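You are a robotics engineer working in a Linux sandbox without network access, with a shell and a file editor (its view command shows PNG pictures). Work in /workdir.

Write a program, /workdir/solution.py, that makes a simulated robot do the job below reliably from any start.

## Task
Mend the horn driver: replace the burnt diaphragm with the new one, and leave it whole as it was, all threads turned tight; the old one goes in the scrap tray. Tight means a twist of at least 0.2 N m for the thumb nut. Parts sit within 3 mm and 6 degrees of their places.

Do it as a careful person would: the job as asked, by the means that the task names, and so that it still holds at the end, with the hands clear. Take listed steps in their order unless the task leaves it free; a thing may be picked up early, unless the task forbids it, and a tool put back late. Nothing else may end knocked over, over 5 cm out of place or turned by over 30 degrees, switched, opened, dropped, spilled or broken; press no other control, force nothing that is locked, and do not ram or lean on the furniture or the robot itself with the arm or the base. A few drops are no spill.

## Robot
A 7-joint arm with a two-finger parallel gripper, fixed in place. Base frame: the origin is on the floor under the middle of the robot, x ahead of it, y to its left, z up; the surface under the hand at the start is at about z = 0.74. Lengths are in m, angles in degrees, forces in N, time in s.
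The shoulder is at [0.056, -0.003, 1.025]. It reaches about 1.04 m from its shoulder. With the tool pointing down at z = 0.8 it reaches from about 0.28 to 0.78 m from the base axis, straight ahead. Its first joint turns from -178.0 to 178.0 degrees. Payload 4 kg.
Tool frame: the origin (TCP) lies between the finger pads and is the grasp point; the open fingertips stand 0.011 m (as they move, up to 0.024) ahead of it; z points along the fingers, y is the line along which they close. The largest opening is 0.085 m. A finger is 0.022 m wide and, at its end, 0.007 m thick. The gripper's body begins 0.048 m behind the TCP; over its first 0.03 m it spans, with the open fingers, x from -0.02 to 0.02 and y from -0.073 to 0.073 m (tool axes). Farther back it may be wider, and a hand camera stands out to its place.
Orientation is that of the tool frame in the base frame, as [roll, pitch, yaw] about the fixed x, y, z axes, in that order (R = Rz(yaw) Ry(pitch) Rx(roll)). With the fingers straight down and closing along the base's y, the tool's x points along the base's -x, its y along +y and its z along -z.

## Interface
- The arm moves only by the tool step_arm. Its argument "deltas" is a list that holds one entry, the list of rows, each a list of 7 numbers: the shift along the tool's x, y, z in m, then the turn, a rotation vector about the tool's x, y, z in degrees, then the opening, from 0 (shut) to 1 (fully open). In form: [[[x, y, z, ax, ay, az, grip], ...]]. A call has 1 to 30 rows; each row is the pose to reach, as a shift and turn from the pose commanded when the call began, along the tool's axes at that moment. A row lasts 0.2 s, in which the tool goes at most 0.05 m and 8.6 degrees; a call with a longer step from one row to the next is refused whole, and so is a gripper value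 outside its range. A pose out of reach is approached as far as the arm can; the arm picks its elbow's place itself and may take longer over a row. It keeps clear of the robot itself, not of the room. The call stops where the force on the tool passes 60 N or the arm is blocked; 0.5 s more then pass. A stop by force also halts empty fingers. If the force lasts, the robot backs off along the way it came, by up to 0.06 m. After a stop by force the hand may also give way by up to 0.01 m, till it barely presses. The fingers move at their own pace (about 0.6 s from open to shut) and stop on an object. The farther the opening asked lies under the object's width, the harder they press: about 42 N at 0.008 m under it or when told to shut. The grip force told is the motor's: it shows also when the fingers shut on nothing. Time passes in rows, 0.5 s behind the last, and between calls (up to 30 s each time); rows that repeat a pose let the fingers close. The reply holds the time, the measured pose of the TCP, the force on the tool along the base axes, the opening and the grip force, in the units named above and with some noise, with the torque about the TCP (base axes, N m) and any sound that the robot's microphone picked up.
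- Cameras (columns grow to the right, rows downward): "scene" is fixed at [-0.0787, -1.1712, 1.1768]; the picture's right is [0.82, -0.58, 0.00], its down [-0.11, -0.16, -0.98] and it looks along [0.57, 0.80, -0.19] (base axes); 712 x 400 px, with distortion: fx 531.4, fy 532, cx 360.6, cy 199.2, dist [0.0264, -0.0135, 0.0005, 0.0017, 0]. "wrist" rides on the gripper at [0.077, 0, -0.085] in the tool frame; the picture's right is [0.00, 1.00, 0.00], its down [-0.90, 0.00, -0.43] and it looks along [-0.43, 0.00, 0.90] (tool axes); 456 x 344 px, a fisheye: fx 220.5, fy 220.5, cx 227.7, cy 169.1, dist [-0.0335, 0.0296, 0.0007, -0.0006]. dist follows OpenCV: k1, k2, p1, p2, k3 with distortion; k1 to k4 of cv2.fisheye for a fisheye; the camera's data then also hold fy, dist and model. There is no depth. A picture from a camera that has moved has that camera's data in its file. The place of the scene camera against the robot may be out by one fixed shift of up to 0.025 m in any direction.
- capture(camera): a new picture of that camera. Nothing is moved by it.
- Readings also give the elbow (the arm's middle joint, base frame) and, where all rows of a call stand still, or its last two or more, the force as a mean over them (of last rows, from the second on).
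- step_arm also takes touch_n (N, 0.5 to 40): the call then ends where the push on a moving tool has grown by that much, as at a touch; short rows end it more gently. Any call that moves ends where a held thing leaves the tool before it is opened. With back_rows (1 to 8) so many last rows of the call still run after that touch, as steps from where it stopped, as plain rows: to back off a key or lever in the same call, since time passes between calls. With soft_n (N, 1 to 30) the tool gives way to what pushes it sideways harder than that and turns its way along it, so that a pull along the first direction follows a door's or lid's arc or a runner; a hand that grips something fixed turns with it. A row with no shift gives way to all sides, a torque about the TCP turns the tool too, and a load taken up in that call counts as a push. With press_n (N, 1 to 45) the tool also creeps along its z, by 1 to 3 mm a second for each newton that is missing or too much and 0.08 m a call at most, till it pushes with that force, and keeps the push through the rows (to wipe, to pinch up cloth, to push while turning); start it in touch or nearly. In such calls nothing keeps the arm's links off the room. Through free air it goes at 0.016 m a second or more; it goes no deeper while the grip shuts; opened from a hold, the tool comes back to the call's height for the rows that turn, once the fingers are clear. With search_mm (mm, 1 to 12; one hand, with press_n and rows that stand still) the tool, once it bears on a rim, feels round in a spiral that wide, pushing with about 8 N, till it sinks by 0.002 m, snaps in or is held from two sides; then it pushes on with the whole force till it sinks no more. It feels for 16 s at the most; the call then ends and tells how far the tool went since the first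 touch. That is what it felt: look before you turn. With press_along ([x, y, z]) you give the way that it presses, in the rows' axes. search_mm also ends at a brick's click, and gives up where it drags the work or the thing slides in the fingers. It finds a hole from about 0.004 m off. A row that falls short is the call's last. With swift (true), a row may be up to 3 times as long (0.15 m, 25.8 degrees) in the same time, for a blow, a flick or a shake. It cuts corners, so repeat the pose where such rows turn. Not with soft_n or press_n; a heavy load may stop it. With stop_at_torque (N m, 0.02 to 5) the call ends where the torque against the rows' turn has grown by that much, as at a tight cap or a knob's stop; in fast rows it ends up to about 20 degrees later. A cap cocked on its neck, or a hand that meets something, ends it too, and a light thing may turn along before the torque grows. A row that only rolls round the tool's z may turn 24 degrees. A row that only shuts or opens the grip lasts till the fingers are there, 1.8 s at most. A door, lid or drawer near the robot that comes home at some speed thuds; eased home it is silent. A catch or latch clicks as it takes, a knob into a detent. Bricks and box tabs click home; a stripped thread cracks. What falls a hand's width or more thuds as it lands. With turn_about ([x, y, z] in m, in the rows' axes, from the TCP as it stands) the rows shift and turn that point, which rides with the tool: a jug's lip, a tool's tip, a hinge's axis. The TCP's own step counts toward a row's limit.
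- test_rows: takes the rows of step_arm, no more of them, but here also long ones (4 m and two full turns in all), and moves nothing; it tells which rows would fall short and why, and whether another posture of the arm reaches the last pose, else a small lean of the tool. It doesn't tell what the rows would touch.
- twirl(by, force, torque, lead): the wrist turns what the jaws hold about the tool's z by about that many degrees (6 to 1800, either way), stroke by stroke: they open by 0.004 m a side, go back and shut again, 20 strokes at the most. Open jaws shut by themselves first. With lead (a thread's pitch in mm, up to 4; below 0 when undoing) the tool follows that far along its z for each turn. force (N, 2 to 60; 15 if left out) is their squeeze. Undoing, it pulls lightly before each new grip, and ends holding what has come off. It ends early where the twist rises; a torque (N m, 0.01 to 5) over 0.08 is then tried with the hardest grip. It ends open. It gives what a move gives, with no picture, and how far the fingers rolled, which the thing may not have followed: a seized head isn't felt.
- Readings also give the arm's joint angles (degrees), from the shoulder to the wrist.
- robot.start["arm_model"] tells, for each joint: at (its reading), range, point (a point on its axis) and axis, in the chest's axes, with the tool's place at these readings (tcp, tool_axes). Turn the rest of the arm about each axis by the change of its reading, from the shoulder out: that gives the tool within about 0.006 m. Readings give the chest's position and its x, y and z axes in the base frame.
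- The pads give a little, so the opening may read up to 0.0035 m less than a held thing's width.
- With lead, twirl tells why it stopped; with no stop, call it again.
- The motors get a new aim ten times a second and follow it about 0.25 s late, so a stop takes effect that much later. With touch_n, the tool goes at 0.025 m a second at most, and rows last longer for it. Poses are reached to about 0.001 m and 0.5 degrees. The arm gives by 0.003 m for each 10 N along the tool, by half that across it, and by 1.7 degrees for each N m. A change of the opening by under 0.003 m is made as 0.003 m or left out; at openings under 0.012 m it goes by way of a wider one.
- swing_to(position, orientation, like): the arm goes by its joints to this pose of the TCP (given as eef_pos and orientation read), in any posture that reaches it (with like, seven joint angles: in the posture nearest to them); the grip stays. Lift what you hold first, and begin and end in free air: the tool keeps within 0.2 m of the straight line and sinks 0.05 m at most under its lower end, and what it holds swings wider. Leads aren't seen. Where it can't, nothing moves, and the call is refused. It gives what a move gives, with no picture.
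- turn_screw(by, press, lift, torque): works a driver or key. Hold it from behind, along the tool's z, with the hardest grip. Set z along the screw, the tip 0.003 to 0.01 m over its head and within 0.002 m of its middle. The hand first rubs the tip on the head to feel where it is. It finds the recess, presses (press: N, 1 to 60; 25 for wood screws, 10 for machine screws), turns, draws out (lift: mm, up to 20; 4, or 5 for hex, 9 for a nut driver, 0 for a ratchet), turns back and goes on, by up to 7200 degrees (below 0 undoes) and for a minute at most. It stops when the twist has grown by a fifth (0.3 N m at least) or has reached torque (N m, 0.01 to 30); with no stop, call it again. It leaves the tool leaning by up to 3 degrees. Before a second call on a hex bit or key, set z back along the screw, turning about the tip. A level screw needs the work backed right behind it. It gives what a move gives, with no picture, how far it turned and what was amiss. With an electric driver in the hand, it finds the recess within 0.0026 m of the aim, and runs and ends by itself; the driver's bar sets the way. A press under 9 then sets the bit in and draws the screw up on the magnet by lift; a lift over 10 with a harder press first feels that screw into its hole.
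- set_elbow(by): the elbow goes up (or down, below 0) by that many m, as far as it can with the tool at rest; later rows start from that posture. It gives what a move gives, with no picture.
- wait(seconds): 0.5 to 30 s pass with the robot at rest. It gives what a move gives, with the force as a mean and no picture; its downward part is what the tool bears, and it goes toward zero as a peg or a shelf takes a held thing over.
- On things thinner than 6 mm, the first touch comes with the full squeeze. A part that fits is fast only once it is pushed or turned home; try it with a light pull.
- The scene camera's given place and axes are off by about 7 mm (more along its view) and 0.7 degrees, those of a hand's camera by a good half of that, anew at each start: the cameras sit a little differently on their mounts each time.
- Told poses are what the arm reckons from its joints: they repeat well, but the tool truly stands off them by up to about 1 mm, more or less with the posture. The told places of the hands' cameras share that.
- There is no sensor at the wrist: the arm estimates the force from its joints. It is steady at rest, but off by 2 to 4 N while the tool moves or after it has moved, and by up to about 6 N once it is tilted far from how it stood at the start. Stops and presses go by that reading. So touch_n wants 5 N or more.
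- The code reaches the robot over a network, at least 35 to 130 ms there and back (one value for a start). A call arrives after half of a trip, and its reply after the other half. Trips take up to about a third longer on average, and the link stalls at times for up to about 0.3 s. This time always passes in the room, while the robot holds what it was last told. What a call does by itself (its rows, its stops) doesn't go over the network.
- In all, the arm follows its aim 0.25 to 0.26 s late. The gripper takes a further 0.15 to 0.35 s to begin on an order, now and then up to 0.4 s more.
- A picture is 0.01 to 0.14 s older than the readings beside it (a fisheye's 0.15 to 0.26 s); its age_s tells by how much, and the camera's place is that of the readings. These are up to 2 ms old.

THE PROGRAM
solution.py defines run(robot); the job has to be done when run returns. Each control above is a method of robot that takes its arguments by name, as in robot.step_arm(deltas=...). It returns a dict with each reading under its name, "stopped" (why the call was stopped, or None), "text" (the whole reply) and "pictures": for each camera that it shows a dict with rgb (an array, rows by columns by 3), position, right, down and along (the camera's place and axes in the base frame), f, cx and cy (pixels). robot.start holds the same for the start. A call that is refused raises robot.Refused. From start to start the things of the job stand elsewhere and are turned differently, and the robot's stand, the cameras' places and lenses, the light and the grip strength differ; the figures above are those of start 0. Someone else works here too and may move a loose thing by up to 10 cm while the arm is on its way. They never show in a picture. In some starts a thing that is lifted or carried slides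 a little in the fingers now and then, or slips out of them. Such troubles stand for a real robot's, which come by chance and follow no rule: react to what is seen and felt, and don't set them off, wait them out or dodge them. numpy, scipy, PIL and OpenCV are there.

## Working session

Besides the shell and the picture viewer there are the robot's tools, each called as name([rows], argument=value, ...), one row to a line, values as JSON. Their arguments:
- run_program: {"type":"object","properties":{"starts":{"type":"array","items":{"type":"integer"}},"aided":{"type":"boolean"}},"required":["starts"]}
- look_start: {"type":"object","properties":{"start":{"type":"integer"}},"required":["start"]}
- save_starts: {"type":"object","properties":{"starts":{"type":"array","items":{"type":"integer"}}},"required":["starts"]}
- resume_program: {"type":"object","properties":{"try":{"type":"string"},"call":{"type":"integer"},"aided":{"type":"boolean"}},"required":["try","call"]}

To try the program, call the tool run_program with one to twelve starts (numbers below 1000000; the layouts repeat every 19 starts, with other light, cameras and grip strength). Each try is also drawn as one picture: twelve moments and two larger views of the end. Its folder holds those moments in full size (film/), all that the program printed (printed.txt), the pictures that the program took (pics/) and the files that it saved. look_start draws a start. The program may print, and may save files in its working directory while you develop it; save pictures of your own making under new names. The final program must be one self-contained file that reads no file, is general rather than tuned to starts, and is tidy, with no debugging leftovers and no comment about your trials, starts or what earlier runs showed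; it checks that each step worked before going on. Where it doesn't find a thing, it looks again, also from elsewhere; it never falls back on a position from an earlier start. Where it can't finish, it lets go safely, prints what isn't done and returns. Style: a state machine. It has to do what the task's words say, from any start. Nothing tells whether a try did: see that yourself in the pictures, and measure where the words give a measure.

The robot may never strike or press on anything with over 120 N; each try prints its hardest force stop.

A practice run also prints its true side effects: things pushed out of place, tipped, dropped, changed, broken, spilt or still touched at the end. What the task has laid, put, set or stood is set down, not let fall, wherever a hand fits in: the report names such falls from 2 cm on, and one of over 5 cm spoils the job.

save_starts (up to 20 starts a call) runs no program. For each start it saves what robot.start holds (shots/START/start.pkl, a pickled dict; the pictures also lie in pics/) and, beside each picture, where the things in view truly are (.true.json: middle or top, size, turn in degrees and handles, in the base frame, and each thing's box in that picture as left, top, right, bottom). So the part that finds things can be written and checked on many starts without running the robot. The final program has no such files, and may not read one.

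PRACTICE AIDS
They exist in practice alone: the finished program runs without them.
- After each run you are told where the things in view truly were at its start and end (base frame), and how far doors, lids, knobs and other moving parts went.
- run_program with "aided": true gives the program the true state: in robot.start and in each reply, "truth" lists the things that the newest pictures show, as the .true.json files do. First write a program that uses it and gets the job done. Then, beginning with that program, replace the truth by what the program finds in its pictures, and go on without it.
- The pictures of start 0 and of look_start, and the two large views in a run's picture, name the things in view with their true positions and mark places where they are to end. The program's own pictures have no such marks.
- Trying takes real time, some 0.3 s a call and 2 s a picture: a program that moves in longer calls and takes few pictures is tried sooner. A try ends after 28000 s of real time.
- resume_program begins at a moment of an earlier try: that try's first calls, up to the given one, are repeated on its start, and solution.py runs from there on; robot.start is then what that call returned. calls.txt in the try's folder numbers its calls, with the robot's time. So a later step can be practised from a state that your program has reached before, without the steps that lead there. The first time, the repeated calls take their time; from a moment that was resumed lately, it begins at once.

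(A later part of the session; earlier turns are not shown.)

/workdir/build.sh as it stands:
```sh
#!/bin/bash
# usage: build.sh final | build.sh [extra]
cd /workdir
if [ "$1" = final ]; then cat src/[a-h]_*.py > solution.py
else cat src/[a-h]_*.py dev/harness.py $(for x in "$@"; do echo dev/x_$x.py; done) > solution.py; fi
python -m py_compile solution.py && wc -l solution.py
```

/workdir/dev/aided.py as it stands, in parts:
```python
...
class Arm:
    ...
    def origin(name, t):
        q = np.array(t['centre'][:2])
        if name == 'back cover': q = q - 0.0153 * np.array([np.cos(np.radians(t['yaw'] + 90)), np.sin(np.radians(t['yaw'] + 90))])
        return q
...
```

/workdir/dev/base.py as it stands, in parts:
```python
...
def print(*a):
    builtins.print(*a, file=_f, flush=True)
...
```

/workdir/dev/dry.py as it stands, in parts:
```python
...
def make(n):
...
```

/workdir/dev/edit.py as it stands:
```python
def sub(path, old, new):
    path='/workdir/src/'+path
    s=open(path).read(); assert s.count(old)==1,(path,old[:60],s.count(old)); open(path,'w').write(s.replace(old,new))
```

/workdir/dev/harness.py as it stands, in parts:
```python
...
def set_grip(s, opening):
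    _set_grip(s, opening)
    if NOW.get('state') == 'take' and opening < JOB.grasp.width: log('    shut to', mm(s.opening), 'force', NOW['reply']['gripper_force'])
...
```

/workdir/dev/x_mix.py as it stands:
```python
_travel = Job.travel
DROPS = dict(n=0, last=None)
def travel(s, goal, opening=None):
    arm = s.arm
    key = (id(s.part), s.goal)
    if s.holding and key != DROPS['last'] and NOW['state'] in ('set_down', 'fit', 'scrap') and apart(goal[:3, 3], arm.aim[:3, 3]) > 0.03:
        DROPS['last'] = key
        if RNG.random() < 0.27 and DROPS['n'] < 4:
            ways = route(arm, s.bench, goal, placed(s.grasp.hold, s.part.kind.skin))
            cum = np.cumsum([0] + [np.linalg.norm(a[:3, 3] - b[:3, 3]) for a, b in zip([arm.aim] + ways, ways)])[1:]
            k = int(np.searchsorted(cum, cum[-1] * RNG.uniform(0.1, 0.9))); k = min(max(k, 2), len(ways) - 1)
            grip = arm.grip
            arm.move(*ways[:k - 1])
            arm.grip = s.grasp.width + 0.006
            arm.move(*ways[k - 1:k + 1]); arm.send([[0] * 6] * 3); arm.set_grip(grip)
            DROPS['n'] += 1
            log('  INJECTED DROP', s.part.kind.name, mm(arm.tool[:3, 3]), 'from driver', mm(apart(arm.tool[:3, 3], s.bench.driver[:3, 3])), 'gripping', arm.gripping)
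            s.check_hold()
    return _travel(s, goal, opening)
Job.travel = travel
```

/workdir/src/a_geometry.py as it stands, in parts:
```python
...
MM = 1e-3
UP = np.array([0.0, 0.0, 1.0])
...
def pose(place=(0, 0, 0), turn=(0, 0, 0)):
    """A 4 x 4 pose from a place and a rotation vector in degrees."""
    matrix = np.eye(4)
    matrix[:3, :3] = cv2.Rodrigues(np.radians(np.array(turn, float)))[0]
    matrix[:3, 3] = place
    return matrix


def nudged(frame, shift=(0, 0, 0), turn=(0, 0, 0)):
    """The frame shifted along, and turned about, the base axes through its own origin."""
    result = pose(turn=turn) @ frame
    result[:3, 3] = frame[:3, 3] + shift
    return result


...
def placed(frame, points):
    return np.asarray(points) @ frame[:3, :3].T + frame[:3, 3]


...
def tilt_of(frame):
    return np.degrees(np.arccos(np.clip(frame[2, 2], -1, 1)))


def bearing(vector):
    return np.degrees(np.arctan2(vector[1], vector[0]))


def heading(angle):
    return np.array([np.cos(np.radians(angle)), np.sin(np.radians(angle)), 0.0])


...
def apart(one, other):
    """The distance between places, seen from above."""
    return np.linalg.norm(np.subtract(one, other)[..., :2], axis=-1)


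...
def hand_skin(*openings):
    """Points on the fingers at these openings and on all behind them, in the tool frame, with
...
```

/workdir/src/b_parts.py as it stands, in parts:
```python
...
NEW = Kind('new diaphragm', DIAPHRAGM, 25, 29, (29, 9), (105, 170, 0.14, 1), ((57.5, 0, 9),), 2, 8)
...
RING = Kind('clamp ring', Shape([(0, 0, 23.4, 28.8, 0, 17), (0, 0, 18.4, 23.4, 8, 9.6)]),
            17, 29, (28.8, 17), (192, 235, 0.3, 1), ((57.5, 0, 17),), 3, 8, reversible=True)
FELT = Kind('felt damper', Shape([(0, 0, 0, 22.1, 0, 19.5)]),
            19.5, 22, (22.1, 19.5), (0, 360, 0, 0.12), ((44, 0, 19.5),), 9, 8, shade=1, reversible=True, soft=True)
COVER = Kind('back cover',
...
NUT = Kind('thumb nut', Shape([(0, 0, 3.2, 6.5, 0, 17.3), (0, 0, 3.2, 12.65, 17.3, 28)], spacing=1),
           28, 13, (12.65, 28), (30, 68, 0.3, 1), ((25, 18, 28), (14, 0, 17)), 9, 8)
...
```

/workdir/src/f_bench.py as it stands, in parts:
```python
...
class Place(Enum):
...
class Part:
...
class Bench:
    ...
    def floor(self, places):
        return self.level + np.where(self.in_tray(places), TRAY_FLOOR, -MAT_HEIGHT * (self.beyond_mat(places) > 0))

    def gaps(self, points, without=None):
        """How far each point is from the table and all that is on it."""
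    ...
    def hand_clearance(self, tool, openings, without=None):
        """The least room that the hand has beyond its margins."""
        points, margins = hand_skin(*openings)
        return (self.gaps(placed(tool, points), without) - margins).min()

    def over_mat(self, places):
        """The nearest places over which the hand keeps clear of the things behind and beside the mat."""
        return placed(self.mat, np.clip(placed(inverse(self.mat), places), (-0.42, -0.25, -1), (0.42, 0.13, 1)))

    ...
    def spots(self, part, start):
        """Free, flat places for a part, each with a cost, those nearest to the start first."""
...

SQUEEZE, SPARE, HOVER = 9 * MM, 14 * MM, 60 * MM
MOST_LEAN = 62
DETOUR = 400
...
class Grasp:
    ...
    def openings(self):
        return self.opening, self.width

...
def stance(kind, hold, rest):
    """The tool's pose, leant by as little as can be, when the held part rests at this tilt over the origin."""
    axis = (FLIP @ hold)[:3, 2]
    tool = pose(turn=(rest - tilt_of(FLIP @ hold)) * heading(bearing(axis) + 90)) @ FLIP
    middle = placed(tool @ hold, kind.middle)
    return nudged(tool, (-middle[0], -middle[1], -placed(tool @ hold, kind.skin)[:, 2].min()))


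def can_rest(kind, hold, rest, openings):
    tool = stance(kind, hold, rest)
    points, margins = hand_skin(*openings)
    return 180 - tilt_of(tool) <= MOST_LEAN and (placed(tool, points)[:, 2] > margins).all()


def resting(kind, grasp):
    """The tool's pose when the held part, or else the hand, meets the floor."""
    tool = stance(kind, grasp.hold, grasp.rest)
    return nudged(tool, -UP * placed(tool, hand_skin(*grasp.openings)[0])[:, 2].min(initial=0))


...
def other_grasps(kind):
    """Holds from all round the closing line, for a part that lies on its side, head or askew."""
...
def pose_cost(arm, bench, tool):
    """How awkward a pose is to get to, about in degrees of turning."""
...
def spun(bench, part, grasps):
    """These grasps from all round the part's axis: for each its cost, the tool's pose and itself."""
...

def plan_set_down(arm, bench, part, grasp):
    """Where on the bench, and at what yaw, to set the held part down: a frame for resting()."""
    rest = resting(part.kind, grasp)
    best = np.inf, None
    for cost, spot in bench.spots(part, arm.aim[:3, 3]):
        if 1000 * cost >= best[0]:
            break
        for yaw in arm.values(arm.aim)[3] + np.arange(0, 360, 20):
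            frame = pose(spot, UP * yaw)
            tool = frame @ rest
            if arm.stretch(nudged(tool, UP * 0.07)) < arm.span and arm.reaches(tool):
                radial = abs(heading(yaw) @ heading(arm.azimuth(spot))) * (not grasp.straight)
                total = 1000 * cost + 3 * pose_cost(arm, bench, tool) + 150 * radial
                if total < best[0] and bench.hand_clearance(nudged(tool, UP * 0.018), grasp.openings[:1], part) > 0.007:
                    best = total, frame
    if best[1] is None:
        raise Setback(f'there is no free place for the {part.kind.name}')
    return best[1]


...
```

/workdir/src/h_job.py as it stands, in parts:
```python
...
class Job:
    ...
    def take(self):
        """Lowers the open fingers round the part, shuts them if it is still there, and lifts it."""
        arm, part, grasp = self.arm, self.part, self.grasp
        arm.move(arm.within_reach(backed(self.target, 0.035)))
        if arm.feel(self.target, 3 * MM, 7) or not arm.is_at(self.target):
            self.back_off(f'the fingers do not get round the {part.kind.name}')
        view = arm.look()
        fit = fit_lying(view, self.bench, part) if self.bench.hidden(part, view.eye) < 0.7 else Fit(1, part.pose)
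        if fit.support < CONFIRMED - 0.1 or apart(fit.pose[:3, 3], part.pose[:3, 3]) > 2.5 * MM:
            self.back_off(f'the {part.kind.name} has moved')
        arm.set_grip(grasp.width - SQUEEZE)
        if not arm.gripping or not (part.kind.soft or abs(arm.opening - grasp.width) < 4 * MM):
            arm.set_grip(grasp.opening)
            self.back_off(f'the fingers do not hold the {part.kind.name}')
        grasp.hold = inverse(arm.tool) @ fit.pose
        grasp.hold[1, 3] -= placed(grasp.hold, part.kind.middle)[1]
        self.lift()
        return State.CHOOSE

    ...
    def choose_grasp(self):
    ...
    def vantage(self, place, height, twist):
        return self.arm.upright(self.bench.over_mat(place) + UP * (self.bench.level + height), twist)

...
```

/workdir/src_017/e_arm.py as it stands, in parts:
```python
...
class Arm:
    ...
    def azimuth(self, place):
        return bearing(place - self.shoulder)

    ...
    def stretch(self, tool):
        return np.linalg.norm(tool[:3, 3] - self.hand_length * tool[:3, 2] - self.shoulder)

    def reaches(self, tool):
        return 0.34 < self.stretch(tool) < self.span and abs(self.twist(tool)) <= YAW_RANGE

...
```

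```bash
cd /workdir && python - <<'E'
import sys; sys.path.insert(0,'dev')
from edit import sub
sub('f_bench.py','''def plan_set_down(arm, bench, part, grasp):
    """Where on the bench, and at what yaw, to set the held part down: a frame for resting()."""
    rest = resting(part.kind, grasp)
    best = np.inf, None
''','''def next_holds(bench, part, grasp):
    """The tool's poses for the easiest hold of a part that has been set down aslant over the origin."""
    lying = Part(part.kind, part.seat, Place.ASTRAY, resting(part.kind, grasp) @ grasp.hold)
    for _, tool, other in sorted(spun(bench, lying, other_grasps(part.kind)), key=lambda option: option[0]):
        if off_floor(tool, other.openings):
            return [tool, tool @ pose(turn=UP * 180)]
    return []


def plan_set_down(arm, bench, part, grasp):
    """Where on the bench, and at what yaw, to set the held part down: a frame for resting(). A part
    that is not upright yet needs room for its next hold, too."""
    def has_room(tool):
        return arm.reaches(tool) and bench.hand_clearance(nudged(tool, UP * 0.018), grasp.openings[:1], part) > 0.007

    rest = resting(part.kind, grasp)
    onward = next_holds(bench, part, grasp) if grasp.rest > 5 else []
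    best = np.inf, None
''')
sub('f_bench.py','''            if arm.stretch(nudged(tool, UP * 0.07)) < arm.span and arm.reaches(tool):
                radial = abs(heading(yaw) @ heading(arm.azimuth(spot))) * (not grasp.straight)
                total = 1000 * cost + 3 * pose_cost(arm, bench, tool) + 150 * radial
                if total < best[0] and bench.hand_clearance(nudged(tool, UP * 0.018), grasp.openings[:1], part) > 0.007:
                    best = total, frame
''','''            if arm.stretch(nudged(tool, UP * 0.07)) < arm.span and arm.reaches(tool):
                radial = abs(heading(yaw) @ heading(arm.azimuth(spot))) * (not grasp.straight)
                total = 1000 * cost + 3 * pose_cost(arm, bench, tool) + 150 * radial
                if total < best[0] and has_room(tool):
                    total += DETOUR * all(not has_room(frame @ way) for way in onward) if onward else 0
                    best = min(best, (total, frame), key=lambda option: option[0])
''')
sub('f_bench.py','''def can_rest(kind, hold, rest, openings):
    tool = stance(kind, hold, rest)
    points, margins = hand_skin(*openings)
    return 180 - tilt_of(tool) <= MOST_LEAN and (placed(tool, points)[:, 2] > margins).all()
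''','''def off_floor(tool, openings):
    """Whether the hand keeps its margins to a floor at the height of the origin."""
    points, margins = hand_skin(*openings)
    return (placed(tool, points)[:, 2] > margins).all()


def can_rest(kind, hold, rest, openings):
    tool = stance(kind, hold, rest)
    return 180 - tilt_of(tool) <= MOST_LEAN and off_floor(tool, openings)
''')
sub('b_parts.py',"((44, 0, 19.5),), 9, 8, shade=1","((44, 0, 19.5),), 10, 8, shade=1")
sub('f_bench.py',"SQUEEZE, SPARE, HOVER = 9 * MM, 14 * MM, 60 * MM","SQUEEZE, SOFT_SQUEEZE, SPARE, HOVER = 9 * MM, 15 * MM, 14 * MM, 60 * MM")
sub('h_job.py',"arm.set_grip(grasp.width - SQUEEZE)","arm.set_grip(grasp.width - (SOFT_SQUEEZE if part.kind.soft else SQUEEZE))")
E
cat dev/mc.py; sed -n 1,30p dev/dry.py | cut -c1-220
```

```text
# Monte Carlo: is there a grasp for a nut dropped near the driver?
from dry import *
def sample_pose(rng,b,p,where):
    while True:
        tilt=rng.choice([72,72,72,72,72,72,0,180]); a=rng.uniform(0,360)
        if where=='mat': r=rng.uniform(.083,.112); z=None
        elif where=='top': r=rng.uniform(.04,.066); z=b.driver[2,3]
        xy=b.driver[:3,3]+r*heading(a); d=rng.uniform(0,360)
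        T=pose([*xy[:2],0],tilt*heading(d))@pose(-NUT.middle); T[2,3]+=(z or b.floor(xy))-placed(T,NUT.skin)[:,2].min()
        if b.gaps(placed(nudged(T,UP*.001),NUT.skin),p).min()>0: return T,(round(r*1e3),round(a),int(tilt),round(wrap(d-a,180)))
if __name__=='__main__':
    where,N=sys.argv[1],int(sys.argv[2]); rng=np.random.default_rng(1); ok=0; kinds={}
    for i in range(N):
        n=[19,25,33,35,23,29][i%6]; r,j=make(n); b=j.bench; p=b.nuts[0]; p.pose,info=sample_pose(rng,b,p,where); p.place=Place.ASTRAY; j.part=p; j.goal=Place.BENCH; t0=time.time()
        j.arm.aim=j.vantage(p.middle*(1,1,0),.17,0)
        try:
            g,tool=j.choose_grasp(); p.place=Place.HAND; s=f'w {g.width*1e3:.0f} rest {g.rest:.0f} lean {180-tilt_of(tool):.0f}'; plan_set_down(j.arm,b,p,g); ok+=1; k=(round(g.width*1e3),round(g.rest)); kinds[k]=kinds.get(k,0)+1
            if len(sys.argv)>3: print(i,n,info,s,'%.0fs'%(time.time()-t0),flush=True)
        except Setback as e: print(i,n,info,e,'%.0fs'%(time.time()-t0),flush=True)
    print(where,ok,'of',N,kinds)
from lab import *
import lab, types
CAL=pickle.load(open('/tmp/cal2.pkl','rb'))
class Refused(Exception): pass
class Fake:
    Refused=Refused
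    def __init__(s,n):
        s.start=pickle.load(open(f'/workdir/shots/{n%19}/start.pkl','rb')); s.T=tool_pose((.5,0,1.0),0); s.g=.085; s.rows=0; s.job=None; s.calls=0; s.least=1
    def reply(s,stopped=None):
        j=s.job; w=j.grasp.width if j and j.grasp and s.g<j.grasp.width-.005 and s.g>0 else None
        return dict(eef_pos=s.T[:3,3].tolist(),orientation=Rotation.from_matrix(s.T[:3,:3]).as_euler('xyz',degrees=True).tolist(),opening=w or s.g,gripper_force=30 if w else 0,stopped=stopped)
    def step_arm(s,deltas,**k):
        prev=np.zeros(6); assert 1<=len(deltas[0])<=30,len(deltas[0]); s.calls+=1
        for r in deltas[0]:
            d=np.array(r[:6])-prev; prev=np.array(r[:6]); roll=abs(d[3])+abs(d[4])<1e-6
            assert np.linalg.norm(d[:3])<=.05 and np.linalg.norm(d[3:])<=(24 if roll else 8.6),d
            T=s.T@pose(r[:3],r[3:6]); s.rows+=1
            if s.job.arm.stretch(T)>s.job.arm.span+.0015: print('   OUT OF REACH',s.job.arm.stretch(T))
            c=s.job.bench.hand_clearance(T,(round(r[6]*.085,3),),s.job.part) if s.rows%2 else 1
            if c<-.0012: print('   CLEAR %.4f'%c,s.job.state,s.job.part.kind.name)
        s.T=T; s.g=r[6]*.085; return s.reply()
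    def twirl(s,**k): s.g=.038; s.job.part.pose=s.job.bench.driver@s.job.part.seat; return s.reply('torque asked')
def make(n):
    C,D,mat,tray,room,grey=CAL[n]; r=Fake(n); j=Job(r); r.job=j; j.arm.read(r.reply()); b=j.bench=Bench(D,mat@pose(turn=UP*180*(mat[0,1]<0)),tray.copy(),room,grey)
    nd=things(load(f'013_start{n}')[0],'new diaphragm')[0]; p=b.stack[NEW]; p.pose=pose([*nd['centre'][:2],.748]); p.place=Place.BENCH
    cover,felt,ring,gasket,burnt,new=b.stack.values()
    j.arm.look=lambda:types.SimpleNamespace(tool=j.arm.tool,eye=(j.arm.tool@j.arm.mount)[:3,3])
    def touch(t,beyond=0): j.arm.move(t); return 0
    j.touch_down=touch
    lab.fit_lying=lambda v,b,p:Fit(1,p.pose); lab.fit_on_stud=lab.fit_lying; lab.fit_driver=lambda v,b,**k:Fit(1,b.driver)
```

```bash
cd /workdir/dev && cat > mc2.py <<'E'
# Monte Carlo: how many holds does it take to stand a dropped part up?
from dry import *
import collections
def lie(b,p,xy,tilt,d):
    T=pose([*xy[:2],0],tilt*heading(d))@pose(-p.kind.middle); T[2,3]+=b.floor(xy)-placed(T,p.kind.skin)[:,2].min(); return T
seed,N=int(sys.argv[1]),int(sys.argv[2]); rng=np.random.default_rng(seed); cnt=collections.Counter()
for i in range(N):
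    n=[19,25,33,35,23,29][i%6]; r,j=make(n); b=j.bench; o=b.nuts[1]; o.place=Place.HAND
    o.pose=pose(b.spots(o,b.driver[:3,3]+.1*heading(rng.uniform(0,360)))[0][1]); o.place=Place.BENCH
    p=b.nuts[0] if rng.random()<.75 else b.stack[NEW] if rng.random()<.5 else b.stack[RING]
    while True:
        tilt=rng.choice([72,72,90,90,180] if p.kind is NUT else [150,90] if p.kind is NEW else [90]); xy=b.driver[:3,3]+rng.uniform(.09,.2)*heading(rng.uniform(0,360))
        T=lie(b,p,xy,tilt,rng.uniform(0,360))
        if apart(b.over_mat(xy),xy)<1e-6 and b.gaps(placed(nudged(T,UP*.001),p.kind.skin),p).min()>0: break
    p.pose=T; j.part=p; j.goal=Place.BENCH; t0=time.time(); hist=[]
    try:
        for k in range(6):
            p.place=Place.ASTRAY; j.arm.aim=j.vantage(p.middle*(1,1,0),.17,rng.uniform(-100,100))
            g,tool=j.choose_grasp(); j.arm.aim=tool; p.place=Place.HAND; f=plan_set_down(j.arm,b,p,g); hist.append((round(tilt_of(p.pose)),round(g.rest)))
            if g.rest<5: break
            T=f@resting(p.kind,g)@g.hold; t=g.rest
            if p.kind is NUT and t<110: t=rng.choice([72,90]) if t>80 else 72
            elif p.kind is not NUT and t<71: break
            p.pose=lie(b,p,placed(T,p.kind.middle),t,bearing(T[:,2])+90+rng.normal()*8)
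        else: hist.append('LOOP')
    except Setback as e: hist.append(str(e))
    cnt[len(hist) if not isinstance(hist[-1],str) else hist[-1]]+=1
    if len(hist)>2 or isinstance(hist[-1],str): print(i,n,p.kind.name,round(apart(xy,b.driver[:3,3])*1e3),hist,'%.0fs'%(time.time()-t0),flush=True)
print(cnt)
E
export OMP_NUM_THREADS=1; (timeout 560 python mc2.py 1 30 > /tmp/mc1.txt 2>&1 &) ; timeout 560 python mc2.py 2 30 > /tmp/mc2.txt 2>&1; sleep 5; cat /tmp/mc1.txt /tmp/mc2.txt
```

```text
4 23 thumb nut 106 [(180, 85), (90, 85), (72, 0)] 12s
25 25 thumb nut 92 ['there is no room to take the thumb nut'] 38s
Counter({1: 16, 2: 12, 3: 1, 'there is no room to take the thumb nut': 1})
3 35 thumb nut 165 [(90, 85), (90, 85), (72, 0)] 17s
9 35 thumb nut 102 ['there is no room to take the thumb nut'] 35s
25 25 thumb nut 129 [(72, 85), (90, 85), (90, 0)] 11s
Counter({1: 18, 2: 9, 3: 2, 'there is no room to take the thumb nut': 1})
```

```bash
cd /workdir && python - <<'E'
import sys; sys.path.insert(0,'dev')
from edit import sub
sub('f_bench.py','''                    total += DETOUR * all(not has_room(frame @ way) for way in onward) if onward else 0
''','''                    total += min((2 * pose_cost(arm, bench, frame @ way) if has_room(frame @ way) else DETOUR
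                                  for way in onward), default=0)
''')
E
cd dev; sed -i "s/print(i,n,p.kind.name,round(apart(xy,b.driver\[:3,3\])\*1e3),hist/print(i,n,p.kind.name,round(apart(xy,b.driver[:3,3])*1e3),'az',round(bearing(xy-b.driver[:3,3])),'rel',round(wrap(bearing(T[:,2])-bearing(xy-b.driver[:3,3]))),round(tilt_of(T)),'ear',round(wrap(bearing(xy-b.driver[:3,3])-bearing(b.driver[:,0]),120)),b.driver[:2,3],hist/" mc2.py; export OMP_NUM_THREADS=1; (timeout 560 python mc2.py 1 30 > /tmp/mc1.txt 2>&1 &) ; timeout 560 python mc2.py 2 30 > /tmp/mc2.txt 2>&1; sleep 25; cat /tmp/mc1.txt /tmp/mc2.txt
```

```text
Counter({2: 16, 1: 14})
9 35 thumb nut 102 az 21 rel -117 90 ear -1 [0.64 0.09] ['there is no room to take the thumb nut'] 31s
28 23 thumb nut 110 az 108 rel -159 85 ear 43 [0.67 0.19] [(180, 85), (90, 85), (72, 0)] 21s
Counter({1: 16, 2: 12, 'there is no room to take the thumb nut': 1, 3: 1})
```

```bash
cd /workdir && grep -v "^    >>" runs/020_start128/out.txt | cut -c1-130 | grep -B8 -A6 "felt damper is not where"; grep -v "^    >>" runs/020_start135/out.txt | cut -c1-130 | grep -B6 -A5 "SETBACK the fingers do not\|gasket has moved"
```

```text
    shut to 36.4 force 3.5
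    p117 fit_held 0.49 err [ 0.3 -0.4  0.1] tilt 0.2/180 hold [ 0.4 -0.2 31. ] open 36.4 
FIT FELT DAMPER (HAND) call 398 t 1007 real 2415
    p118 fit_held 0.58 err [ 0.7 -0.6  0.2] tilt 0.1/180 hold [ 0.3 -0.2 31. ] open 36.4 
    p118 fit_driver 0.59 err [-0.8 -0.7 -0.1] yaw -0.9 
    touch 0.1 lateral [-0.3 -0.2] at [712.9   2.2 861.4] tw -20 [ 0. -0.] [7.1, 56.9, 19.1, 49.9, -16.4, 75.4, -11.9]
    p119 fit_driver 0.57 err [-0.7 -1.  -0.1] yaw -1.3 
    p119 fit_lying 0.37 err [ 1.1 -0.3  0.1] tilt 0.0/180 
  SETBACK the felt damper is not where it was | at [712.8   1.8 922. ] [-19.9  -0.1   0. ] [6.4, 54.5, 19.3, 43.6, -15.6, 83.8, -1
SEARCH FELT DAMPER (LOST) call 405 t 1018 real 2435
    p123 study 0.49 err [ 0.7 -0.6  0.1] tilt 0.0/180 hint [768.  12.] cpu 9
    p126 study 0.55 err [ 0.2 -0.   0.1] tilt 0.0/180 hint [713.2   2.3] cpu 9
LOCATE BACK COVER (BENCH) call 421 t 1053 real 2503
    grasp w 54.0 open 68.0 rest 0 at [633.1 237.2 776. ] tw -147 [ 0. -0.] cpu 0
    p127 fit_lying 0.67 err [ 0.8  0.5 -0.1] tilt 0.0/0 yaw -1.0 
    p65 fit_driver 0.60 err [-0.9 -1.  -0.4] yaw -0.2 
    p65 fit_lying 0.62 err [-0.3 -2.1  0.1] tilt 0.0/0 
LOCATE CORK GASKET (BENCH) call 245 t 642 real 1536
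    grasp w 57.5 open 71.5 rest 0 at [743.8  71.3 769. ] tw -44 [-0. -0.] cpu 0
    p66 fit_lying 0.80 err [ 0.1 -1.6 -0.4] tilt 0.0/0 
TAKE CORK GASKET (BENCH) call 247 t 646 real 1542
  SETBACK the fingers do not get round the cork gasket | at [742.8  71.4 807.1] [-38.6   0.3   0. ] [1.8, 66.5, -13.8, 39.0, 12.7,
LOCATE CORK GASKET (BENCH) call 250 t 651 real 1547
    grasp w 57.5 open 71.5 rest 0 at [744.1  71.4 769. ] tw -74 [-0. -0.] cpu 0
    p67 fit_lying 0.78 err [-0.6 -1.7 -0.4] tilt 0.0/0 
TAKE CORK GASKET (BENCH) call 252 t 653 real 1552
    p68 fit_lying 0.70 err [-0.5 -0.5 -0.4] tilt 0.0/0 
--
    p81 study 0.84 err [ 0.2 -1.9 -0.4] tilt 0.0/0 hint [752.  70.] cpu 10
LOCATE CORK GASKET (BENCH) call 296 t 742 real 1744
    grasp w 57.5 open 71.5 rest 0 at [751.2  69.1 769. ] tw 91 [-0. -0.] cpu 1
    p82 fit_lying 0.83 err [ 0.2 -0.9 -0.4] tilt 0.0/0 
TAKE CORK GASKET (BENCH) call 298 t 754 real 1757
    p83 fit_lying 0.66 err [ 0.9 -3.5 -0.4] tilt 0.0/0 
  SETBACK the cork gasket has moved | at [751.   70.1 809.1] [97.1 -0.   0.2] [-4.7, 73.1, -47.5, 33.8, 45.3, 83.4, 77.3] 
LOCATE CORK GASKET (BENCH) call 302 t 760 real 1764
    grasp w 57.5 open 71.5 rest 0 at [751.2  70.1 769. ] tw 61 [-0. -0.] cpu 0
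    p84 fit_lying 0.82 err [-1.  -2.1 -0.4] tilt 0.0/0 
TAKE CORK GASKET (BENCH) call 304 t 762 real 1769
    p85 fit_lying 0.72 err [ 0.  -2.5 -0.4] tilt 0.0/0 
```

```bash
cd /workdir && sed -i 's/RNG.random() < 0.27 and/RNG.random() < (0.42 if s.part.kind is NUT else 0.2) and/' dev/x_mix.py && (cd dev && OMP_NUM_THREADS=1 python dry.py "[25,35]" 2>&1 | tail -6 | cut -c1-200) && ./build.sh mix
```

```text
The driver is mended.
25 [0.64 0.07] rows 2171 calls 272 cpu 8 [('thum', 560, 188), ('thum', 512, 8), ('thum', 620, -64), ('back', 656, 296), ('felt', 500, 128), ('clam', 548, -64), ('cork', 692, -76), ('burn', 666, -272)]
The driver is mended.
35 [0.64 0.09] rows 2170 calls 273 cpu 8 [('thum', 620, 248), ('thum', 524, 152), ('thum', 608, -40), ('back', 572, 356), ('felt', 536, -4), ('clam', 548, 224), ('cork', 680, -64), ('burn', 667, -271)
1965 solution.py
```

run_program(starts=[136,137,138,139,140,141,142,143,144,145,146,147], aided=true)

```text
start 136: the program ran to its end; ended at 1348 s after 487 calls; force stops 0; side effects: none; picture: runs/021_start136/film.png
truly, at the start (base frame, m): driver magnet middle [0.671, 0.122, 0.803], turned -99.0 degrees; new diaphragm middle [0.561, -0.117, 0.76], turned -130.0 degrees; cork gasket middle [0.671, 0.122, 0.817], turned -99.0 degrees; clamp ring middle [0.671, 0.122, 0.829], turned -99.0 degrees; back cover middle [0.686, 0.12, 0.851], turned -99.0 degrees; thumb nut middle [0.73, 0.112, 0.859], turned -99.0 degrees; thumb nut middle [0.65, 0.178, 0.859], turned -99.0 degrees; thumb nut middle [0.633, 0.075, 0.859], turned -99.0 degrees; burnt diaphragm middle [0.671, 0.122, 0.816], turned -99.0 degrees; scrap tray top [0.665, -0.28, 0.752], turned -90.0 degrees; scrap tray middle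 [0.665, -0.28, 0.76], turned -90.0 degrees
truly, at the end (base frame, m): driver magnet middle [0.673, 0.121, 0.803], turned -99.0 degrees; new diaphragm middle [0.673, 0.12, 0.816], turned -115.0 degrees; cork gasket middle [0.673, 0.12, 0.817], turned -99.0 degrees; clamp ring middle [0.673, 0.12, 0.829], turned -98.0 degrees; back cover middle [0.688, 0.118, 0.851], turned -100.0 degrees; thumb nut middle [0.732, 0.111, 0.859], turned -25.0 degrees; thumb nut middle [0.651, 0.177, 0.859], turned -41.0 degrees; thumb nut middle [0.634, 0.075, 0.859], turned -36.0 degrees; burnt diaphragm middle [0.658, -0.281, 0.764], turned 120.0 degrees; scrap tray top [0.665, -0.281, 0.752], turned -90.0 degrees; grey bench mat middle [0.616, 0.039, 0.744], turned -90.0 degrees; yellow duster middle [0.882, 0.319, 0.758], its own corners [[0.931, 0.43, 0.744], [0.894, 0.338, 0.741], [0.824, 0.202, 0.741], [0.779, 0.248, 0.742]], 20% lying open
The driver is mended.

start 137: the program ran to its end; ended at 1344 s after 503 calls; force stops 0; side effects: none; picture: runs/021_start137/film.png
truly, at the start (base frame, m): driver magnet middle [0.666, 0.19, 0.803], turned -145.0 degrees; new diaphragm middle [0.559, -0.098, 0.76], turned 132.0 degrees; cork gasket middle [0.666, 0.19, 0.817], turned -145.0 degrees; clamp ring middle [0.666, 0.19, 0.829], turned -145.0 degrees; back cover middle [0.675, 0.177, 0.851], turned -145.0 degrees; thumb nut middle [0.701, 0.141, 0.859], turned -145.0 degrees; thumb nut middle [0.691, 0.244, 0.859], turned -145.0 degrees; thumb nut middle [0.606, 0.184, 0.859], turned -145.0 degrees; burnt diaphragm middle [0.666, 0.19, 0.816], turned -145.0 degrees; scrap tray top [0.752, -0.27, 0.752], turned -90.0 degrees
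truly, at the end (base frame, m): driver magnet middle [0.667, 0.191, 0.803], turned -145.0 degrees; new diaphragm middle [0.668, 0.191, 0.816], turned 101.0 degrees; cork gasket middle [0.668, 0.19, 0.817], turned -81.0 degrees; clamp ring middle [0.668, 0.191, 0.829], turned -144.0 degrees; back cover middle [0.677, 0.178, 0.851], turned -145.0 degrees; thumb nut middle [0.702, 0.142, 0.859], turned -108.0 degrees; thumb nut middle [0.692, 0.245, 0.859], turned -97.0 degrees; thumb nut middle [0.608, 0.185, 0.859], turned 106.0 degrees; burnt diaphragm middle [0.737, -0.271, 0.764], turned -120.0 degrees; scrap tray top [0.752, -0.27, 0.752], turned -90.0 degrees; grey bench mat middle [0.702, 0.05, 0.744], turned -90.0 degrees; yellow duster middle [0.982, 0.319, 0.758], its own corners [[1.031, 0.43, 0.744], [0.993, 0.339, 0.741], [0.924, 0.202, 0.741], [0.879, 0.248, 0.742]], 20% lying open
The driver is mended.

start 138: the program ran to its end; ended at 1305 s after 513 calls; force stops 0; side effects: none; picture: runs/021_start138/film.png
truly, at the start (base frame, m): driver magnet middle [0.646, 0.035, 0.803], turned -61.0 degrees; new diaphragm middle [0.462, -0.146, 0.76], turned 156.0 degrees; cork gasket middle [0.646, 0.035, 0.817], turned -61.0 degrees; clamp ring middle [0.646, 0.035, 0.829], turned -61.0 degrees; back cover middle [0.659, 0.042, 0.851], turned -61.0 degrees; thumb nut middle [0.698, 0.064, 0.859], turned -61.0 degrees; thumb nut middle [0.594, 0.066, 0.859], turned -61.0 degrees; thumb nut middle [0.644, -0.025, 0.859], turned -61.0 degrees; burnt diaphragm middle [0.646, 0.035, 0.816], turned -61.0 degrees; scrap tray top [0.665, -0.28, 0.752], turned -90.0 degrees
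truly, at the end (base frame, m): driver magnet middle [0.646, 0.035, 0.803], turned -61.0 degrees; new diaphragm middle [0.646, 0.035, 0.816], turned 166.0 degrees; cork gasket middle [0.647, 0.035, 0.817], turned 28.0 degrees; clamp ring middle [0.647, 0.035, 0.829], turned -45.0 degrees; back cover middle [0.66, 0.041, 0.851], turned -61.0 degrees; thumb nut middle [0.699, 0.063, 0.859], turned 5.0 degrees; thumb nut middle [0.595, 0.066, 0.859], turned -4.0 degrees; thumb nut middle [0.645, -0.025, 0.859], turned -67.0 degrees; burnt diaphragm middle [0.655, -0.28, 0.764], turned -2.0 degrees; scrap tray top [0.665, -0.28, 0.752], turned -90.0 degrees; grey bench mat middle [0.615, 0.04, 0.744], turned -90.0 degrees; scrap tray middle [0.665, -0.28, 0.76], turned -90.0 degrees; driver leaflet middle [0.88, -0.28, 0.873], turned -90.0 degrees; yellow duster middle [0.882, 0.319, 0.758], its own corners [[0.931, 0.43, 0.744], [0.894, 0.338, 0.741], [0.824, 0.202, 0.741], [0.779, 0.248, 0.742]], 20% lying open
The driver is mended.

start 139: the program ran to its end; ended at 1102 s after 404 calls; force stops 0; side effects: none; picture: runs/021_start139/film.png
truly, at the start (base frame, m): driver magnet middle [0.635, 0.072, 0.803], turned -105.0 degrees; new diaphragm middle [0.448, -0.112, 0.759], turned -132.0 degrees; cork gasket middle [0.635, 0.072, 0.817], turned -105.0 degrees; clamp ring middle [0.635, 0.072, 0.829], turned -105.0 degrees; back cover middle [0.65, 0.068, 0.851], turned -105.0 degrees; thumb nut middle [0.693, 0.056, 0.859], turned -105.0 degrees; thumb nut middle [0.62, 0.13, 0.859], turned -105.0 degrees; thumb nut middle [0.593, 0.029, 0.859], turned -105.0 degrees; burnt diaphragm middle [0.635, 0.072, 0.816], turned -105.0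 degrees; scrap tray top [0.665, -0.28, 0.752], turned -90.0 degrees
truly, at the end (base frame, m): driver magnet middle [0.636, 0.072, 0.803], turned -106.0 degrees; new diaphragm middle [0.637, 0.072, 0.816], turned -146.0 degrees; cork gasket middle [0.637, 0.071, 0.817], turned -105.0 degrees; clamp ring middle [0.636, 0.072, 0.829], turned -105.0 degrees; back cover middle [0.651, 0.068, 0.851], turned -106.0 degrees; thumb nut middle [0.694, 0.056, 0.859], turned -73.0 degrees; thumb nut middle [0.621, 0.13, 0.859], turned -52.0 degrees; thumb nut middle [0.593, 0.03, 0.859], turned -55.0 degrees; burnt diaphragm middle [0.666, -0.281, 0.764], turned 151.0 degrees; scrap tray top [0.665, -0.28, 0.752], turned -90.0 degrees; grey bench mat middle [0.615, 0.04, 0.744], turned -90.0 degrees; yellow duster middle [0.882, 0.319, 0.758], its own corners [[0.931, 0.43, 0.744], [0.894, 0.338, 0.741], [0.824, 0.202, 0.741], [0.779, 0.248, 0.742]], 20% lying open; scrap tray middle [0.665, -0.28, 0.76], turned -90.0 degrees; driver leaflet middle [0.88, -0.28, 0.873], turned -90.0 degrees
The driver is mended.

start 140: the program ran to its end; ended at 1291 s after 508 calls; force stops 0; side effects: none; picture: runs/021_start140/film.png
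truly, at the start (base frame, m): driver magnet middle [0.572, 0.149, 0.803], turned -101.0 degrees; new diaphragm middle [0.503, -0.121, 0.76], turned 43.0 degrees; cork gasket middle [0.572, 0.149, 0.817], turned -101.0 degrees; clamp ring middle [0.572, 0.149, 0.829], turned -101.0 degrees; back cover middle [0.587, 0.146, 0.851], turned -101.0 degrees; thumb nut middle [0.631, 0.138, 0.859], turned -101.0 degrees; thumb nut middle [0.553, 0.206, 0.859], turned -101.0 degrees; thumb nut middle [0.533, 0.104, 0.859], turned -101.0 degrees; burnt diaphragm middle [0.572, 0.149, 0.816], turned -101.0 degrees; scrap tray top [0.707, -0.253, 0.752], turned -88.0 degrees
truly, at the end (base frame, m): driver magnet middle [0.573, 0.149, 0.803], turned -101.0 degrees; new diaphragm middle [0.572, 0.148, 0.816], turned 28.0 degrees; cork gasket middle [0.573, 0.148, 0.817], turned -100.0 degrees; clamp ring middle [0.573, 0.149, 0.829], turned -101.0 degrees; back cover middle [0.588, 0.146, 0.851], turned -102.0 degrees; thumb nut middle [0.632, 0.137, 0.859], turned 69.0 degrees; thumb nut middle [0.553, 0.206, 0.859], turned -16.0 degrees; thumb nut middle [0.533, 0.104, 0.859], turned -93.0 degrees; burnt diaphragm middle [0.709, -0.254, 0.764], turned 21.0 degrees; scrap tray top [0.707, -0.253, 0.752], turned -88.0 degrees; grey bench mat middle [0.648, 0.066, 0.744], turned -88.0 degrees; yellow duster middle [0.932, 0.319, 0.758], its own corners [[0.981, 0.43, 0.744], [0.944, 0.338, 0.741], [0.874, 0.202, 0.741], [0.829, 0.248, 0.742]], 20% lying open
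The driver is mended.

start 141: the program ran to its end; ended at 1189 s after 457 calls; force stops 0; side effects: none; picture: runs/021_start141/film.png
truly, at the start (base frame, m): driver magnet middle [0.5, 0.239, 0.803], turned -49.0 degrees; new diaphragm middle [0.461, -0.006, 0.76], turned -10.0 degrees; clamp ring middle [0.5, 0.239, 0.829], turned -49.0 degrees; back cover middle [0.511, 0.249, 0.851], turned -49.0 degrees; thumb nut middle [0.545, 0.278, 0.859], turned -49.0 degrees; thumb nut middle [0.443, 0.259, 0.859], turned -49.0 degrees; thumb nut middle [0.511, 0.18, 0.859], turned -49.0 degrees; scrap tray top [0.651, -0.171, 0.752], turned -87.0 degrees
truly, at the end (base frame, m): driver magnet middle [0.5, 0.239, 0.803], turned -50.0 degrees; back cover middle [0.511, 0.249, 0.851], turned -50.0 degrees; thumb nut middle [0.546, 0.278, 0.859], turned 3.0 degrees; thumb nut middle [0.443, 0.26, 0.859], turned 54.0 degrees; thumb nut middle [0.511, 0.18, 0.859], turned 25.0 degrees; burnt diaphragm middle [0.655, -0.167, 0.764], turned -147.0 degrees; scrap tray top [0.651, -0.17, 0.752], turned -87.0 degrees; grey bench mat middle [0.582, 0.146, 0.744], turned -87.0 degrees
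The driver is mended.

start 142: the program ran to its end; ended at 1155 s after 421 calls; force stops 0; side effects: none; picture: runs/021_start142/film.png
truly, at the start (base frame, m): driver magnet middle [0.624, 0.123, 0.803], turned -113.0 degrees; new diaphragm middle [0.533, -0.045, 0.76], turned 135.0 degrees; cork gasket middle [0.624, 0.123, 0.817], turned -113.0 degrees; clamp ring middle [0.624, 0.123, 0.829], turned -113.0 degrees; back cover middle [0.638, 0.117, 0.851], turned -113.0 degrees; thumb nut middle [0.679, 0.1, 0.859], turned -113.0 degrees; thumb nut middle [0.617, 0.183, 0.859], turned -113.0 degrees; thumb nut middle [0.576, 0.087, 0.859], turned -113.0 degrees; burnt diaphragm middle [0.624, 0.123, 0.816], turned -113.0 degrees; scrap tray top [0.655, -0.225, 0.752], turned -87.0 degrees; grey bench mat middle [0.588, 0.092, 0.744], turned -87.0 degrees
truly, at the end (base frame, m): driver magnet middle [0.625, 0.123, 0.803], turned -113.0 degrees; new diaphragm middle [0.625, 0.123, 0.816], turned 130.0 degrees; cork gasket middle [0.625, 0.123, 0.817], turned -111.0 degrees; clamp ring middle [0.625, 0.122, 0.829], turned -112.0 degrees; back cover middle [0.623, 0.139, 0.851], turned 7.0 degrees; thumb nut middle [0.68, 0.1, 0.859], turned -53.0 degrees; thumb nut middle [0.617, 0.183, 0.859], turned -75.0 degrees; thumb nut middle [0.577, 0.087, 0.859], turned -68.0 degrees; burnt diaphragm middle [0.65, -0.225, 0.764], turned -57.0 degrees; scrap tray top [0.656, -0.225, 0.752], turned -87.0 degrees; grey bench mat middle [0.589, 0.092, 0.744], turned -87.0 degrees; scrap tray middle [0.656, -0.225, 0.76], turned -87.0 degrees; driver leaflet middle [0.88, -0.18, 0.873], turned -90.0 degrees; yellow duster middle [0.882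, 0.419, 0.758], its own corners [[0.931, 0.53, 0.744], [0.893, 0.439, 0.741], [0.824, 0.302, 0.741], [0.779, 0.348, 0.742]], 20% lying open
The driver is mended.

start 143: the program ran to its end; ended at 481 s after 140 calls; force stops 0; side effects: none; picture: runs/021_start143/film.png
truly, at the start (base frame, m): driver magnet middle [0.58, 0.256, 0.803], turned -135.0 degrees; new diaphragm middle [0.454, -0.025, 0.76], turned 42.0 degrees; cork gasket middle [0.58, 0.256, 0.817], turned -135.0 degrees; clamp ring middle [0.58, 0.256, 0.829], turned -135.0 degrees; back cover middle [0.591, 0.245, 0.851], turned -135.0 degrees; thumb nut middle [0.623, 0.213, 0.859], turned -135.0 degrees; thumb nut middle [0.596, 0.314, 0.859], turned -135.0 degrees; thumb nut middle [0.522, 0.24, 0.859], turned -135.0 degrees; burnt diaphragm middle [0.58, 0.256, 0.816], turned -135.0 degrees; scrap tray top [0.641, -0.165, 0.752], turned -89.0 degrees; grey bench mat middle [0.585, 0.154, 0.744], turned -89.0 degrees
truly, at the end (base frame, m): driver magnet middle [0.58, 0.256, 0.803], turned -135.0 degrees; new diaphragm middle [0.454, -0.025, 0.76], turned 42.0 degrees; cork gasket middle [0.58, 0.256, 0.817], turned -135.0 degrees; clamp ring middle [0.58, 0.256, 0.829], turned -135.0 degrees; felt damper middle [0.581, 0.256, 0.84], turned -135.0 degrees; back cover middle [0.422, 0.34, 0.76], turned -137.0 degrees; thumb nut middle [0.584, 0.117, 0.762], turned -57.0 degrees; thumb nut middle [0.475, 0.344, 0.763], turned -32.0 degrees; thumb nut middle [0.51, 0.14, 0.762], turned -50.0 degrees; burnt diaphragm middle [0.58, 0.256, 0.816], turned -135.0 degrees; scrap tray top [0.641, -0.165, 0.752], turned -89.0 degrees; grey bench mat middle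 [0.585, 0.154, 0.744], turned -89.0 degrees; yellow duster middle [0.882, 0.419, 0.758], its own corners [[0.931, 0.53, 0.744], [0.893, 0.439, 0.741], [0.824, 0.302, 0.741], [0.779, 0.348, 0.742]], 20% lying open
The driver is not mended: the arm does not get to where it has to.
Not done: the back cover on the bench.
Not done: the felt damper on the bench.
Not done: the clamp ring on the bench.
Not done: the cork gasket on the bench.
Not done: the burnt diaphragm in the scrap tray.
Not done: the new diaphragm in its seat.
Not done: the cork gasket in its seat.
Not done: the clamp ring in its seat.
Not done: the felt damper in its seat.
Not done: the back cover in its seat.
Not done: the thumb nut in its seat.
Not done: the thumb nut in its seat.
Not done: the thumb nut in its seat.

start 144: the program ran to its end; ended at 2044 s after 739 calls; force stops 0; side effects: none; picture: runs/021_start144/film.png
truly, at the start (base frame, m): driver magnet middle [0.621, 0.098, 0.803], turned -52.0 degrees; new diaphragm middle [0.565, -0.138, 0.76], turned -153.0 degrees; cork gasket middle [0.621, 0.098, 0.817], turned -52.0 degrees; clamp ring middle [0.621, 0.098, 0.829], turned -52.0 degrees; back cover middle [0.633, 0.108, 0.851], turned -52.0 degrees; thumb nut middle [0.668, 0.135, 0.859], turned -52.0 degrees; thumb nut middle [0.565, 0.121, 0.859], turned -52.0 degrees; thumb nut middle [0.63, 0.039, 0.859], turned -52.0 degrees; burnt diaphragm middle [0.621, 0.098, 0.816], turned -52.0 degrees; scrap tray top [0.665, -0.28, 0.752], turned -90.0 degrees; scrap tray middle [0.665, -0.28, 0.76], turned -90.0 degrees
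truly, at the end (base frame, m): driver magnet middle [0.622, 0.099, 0.803], turned -52.0 degrees; new diaphragm middle [0.623, 0.099, 0.816], turned -138.0 degrees; cork gasket middle [0.623, 0.099, 0.817], turned -53.0 degrees; clamp ring middle [0.622, 0.099, 0.829], turned -53.0 degrees; back cover middle [0.634, 0.107, 0.851], turned -52.0 degrees; thumb nut middle [0.669, 0.136, 0.859], turned 2.0 degrees; thumb nut middle [0.566, 0.121, 0.859], turned -22.0 degrees; thumb nut middle [0.548, -0.075, 0.76], turned 169.0 degrees; burnt diaphragm middle [0.65, -0.277, 0.764], turned -1.0 degrees; scrap tray top [0.665, -0.28, 0.752], turned -90.0 degrees; grey bench mat middle [0.615, 0.04, 0.744], turned -90.0 degrees; scrap tray middle [0.665, -0.28, 0.76], turned -90.0 degrees; driver leaflet middle [0.88, -0.28, 0.873], turned -90.0 degrees
The driver is not mended: the thumb nut has slipped out.
Not done: the thumb nut in its seat.

start 145: the program ran to its end; ended at 1200 s after 466 calls; force stops 0; side effects: none; picture: runs/021_start145/film.png
truly, at the start (base frame, m): driver magnet middle [0.63, 0.026, 0.803], turned -133.0 degrees; new diaphragm middle [0.496, -0.245, 0.76], turned 38.0 degrees; cork gasket middle [0.63, 0.026, 0.817], turned -133.0 degrees; clamp ring middle [0.63, 0.026, 0.829], turned -133.0 degrees; back cover middle [0.641, 0.016, 0.851], turned -133.0 degrees; thumb nut middle [0.673, -0.015, 0.859], turned -133.0 degrees; thumb nut middle [0.643, 0.085, 0.859], turned -133.0 degrees; thumb nut middle [0.572, 0.009, 0.859], turned -133.0 degrees; burnt diaphragm middle [0.63, 0.026, 0.816], turned -133.0 degrees; scrap tray top [0.665, -0.38, 0.752], turned -90.0 degrees; grey bench mat middle [0.615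, -0.06, 0.744], turned -90.0 degrees
truly, at the end (base frame, m): driver magnet middle [0.63, 0.027, 0.803], turned -133.0 degrees; new diaphragm middle [0.63, 0.028, 0.816], turned 53.0 degrees; cork gasket middle [0.631, 0.027, 0.817], turned -135.0 degrees; clamp ring middle [0.63, 0.028, 0.829], turned -133.0 degrees; back cover middle [0.641, 0.017, 0.851], turned -133.0 degrees; thumb nut middle [0.674, -0.014, 0.859], turned -125.0 degrees; thumb nut middle [0.644, 0.085, 0.859], turned -62.0 degrees; thumb nut middle [0.573, 0.009, 0.859], turned -92.0 degrees; burnt diaphragm middle [0.669, -0.38, 0.764], turned -90.0 degrees; scrap tray top [0.665, -0.38, 0.752], turned -90.0 degrees; grey bench mat middle [0.615, -0.06, 0.744], turned -90.0 degrees; yellow duster middle [0.882, 0.219, 0.758], its own corners [[0.931, 0.33, 0.744], [0.893, 0.238, 0.741], [0.824, 0.102, 0.741], [0.779, 0.148, 0.742]], 20% lying open
The driver is mended.

start 146: the program ran to its end; ended at 1423 s after 565 calls; force stops 0; side effects: none; picture: runs/021_start146/film.png
truly, at the start (base frame, m): driver magnet middle [0.577, 0.196, 0.803], turned -44.0 degrees; new diaphragm middle [0.557, -0.043, 0.76], turned -38.0 degrees; cork gasket middle [0.577, 0.196, 0.817], turned -44.0 degrees; clamp ring middle [0.577, 0.196, 0.829], turned -44.0 degrees; back cover middle [0.587, 0.207, 0.851], turned -44.0 degrees; thumb nut middle [0.618, 0.239, 0.859], turned -44.0 degrees; thumb nut middle [0.518, 0.21, 0.859], turned -44.0 degrees; thumb nut middle [0.593, 0.138, 0.859], turned -44.0 degrees; burnt diaphragm middle [0.577, 0.196, 0.816], turned -44.0 degrees; scrap tray top [0.665, -0.18, 0.752], turned -90.0 degrees; grey bench mat middle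 [0.615, 0.14, 0.744], turned -90.0 degrees
truly, at the end (base frame, m): driver magnet middle [0.578, 0.196, 0.803], turned -44.0 degrees; new diaphragm middle [0.578, 0.196, 0.816], turned -17.0 degrees; cork gasket middle [0.579, 0.197, 0.817], turned -64.0 degrees; clamp ring middle [0.579, 0.196, 0.829], turned -67.0 degrees; back cover middle [0.589, 0.207, 0.851], turned -45.0 degrees; thumb nut middle [0.619, 0.239, 0.859], turned -53.0 degrees; thumb nut middle [0.519, 0.211, 0.859], turned 116.0 degrees; thumb nut middle [0.594, 0.139, 0.859], turned -84.0 degrees; burnt diaphragm middle [0.667, -0.18, 0.764], turned 179.0 degrees; scrap tray top [0.665, -0.18, 0.752], turned -90.0 degrees; grey bench mat middle [0.615, 0.14, 0.744], turned -90.0 degrees; yellow duster middle [0.882, 0.419, 0.758], its own corners [[0.931, 0.53, 0.744], [0.894, 0.438, 0.741], [0.824, 0.302, 0.741], [0.779, 0.348, 0.742]], 20% lying open; scrap tray middle [0.665, -0.18, 0.76], turned -90.0 degrees
The driver is mended.

start 147: the program ran to its end; ended at 1233 s after 459 calls; force stops 0; side effects: none; picture: runs/021_start147/film.png
truly, at the start (base frame, m): driver magnet middle [0.713, 0.003, 0.803], turned -110.0 degrees; new diaphragm middle [0.573, -0.154, 0.76], turned 131.0 degrees; cork gasket middle [0.713, 0.003, 0.817], turned -110.0 degrees; clamp ring middle [0.713, 0.003, 0.829], turned -110.0 degrees; back cover middle [0.727, -0.002, 0.851], turned -110.0 degrees; thumb nut middle [0.769, -0.017, 0.859], turned -110.0 degrees; thumb nut middle [0.702, 0.062, 0.859], turned -110.0 degrees; thumb nut middle [0.667, -0.036, 0.859], turned -110.0 degrees; burnt diaphragm middle [0.713, 0.003, 0.816], turned -110.0 degrees;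 scrap tray top [0.687, -0.343, 0.752], turned -90.0 degrees
truly, at the end (base frame, m): driver magnet middle [0.714, 0.002, 0.803], turned -110.0 degrees; new diaphragm middle [0.715, 0.002, 0.816], turned 146.0 degrees; cork gasket middle [0.715, 0.001, 0.817], turned -139.0 degrees; clamp ring middle [0.714, 0.002, 0.829], turned -106.0 degrees; back cover middle [0.729, -0.003, 0.851], turned -109.0 degrees; thumb nut middle [0.771, -0.018, 0.859], turned -88.0 degrees; thumb nut middle [0.704, 0.061, 0.859], turned -89.0 degrees; thumb nut middle [0.668, -0.036, 0.859], turned -69.0 degrees; burnt diaphragm middle [0.672, -0.345, 0.764], turned 121.0 degrees; scrap tray top [0.687, -0.344, 0.752], turned -90.0 degrees; grey bench mat middle [0.635, -0.024, 0.744], turned -90.0 degrees; yellow duster middle [0.932, 0.269, 0.758], its own corners [[0.981, 0.38, 0.744], [0.944, 0.288, 0.741], [0.874, 0.152, 0.741], [0.829, 0.198, 0.742]], 20% lying open; scrap tray middle [0.687, -0.344, 0.76], turned -90.0 degrees; driver leaflet middle [0.937, -0.326, 0.873], turned -91.0 degrees
The driver is mended.
```

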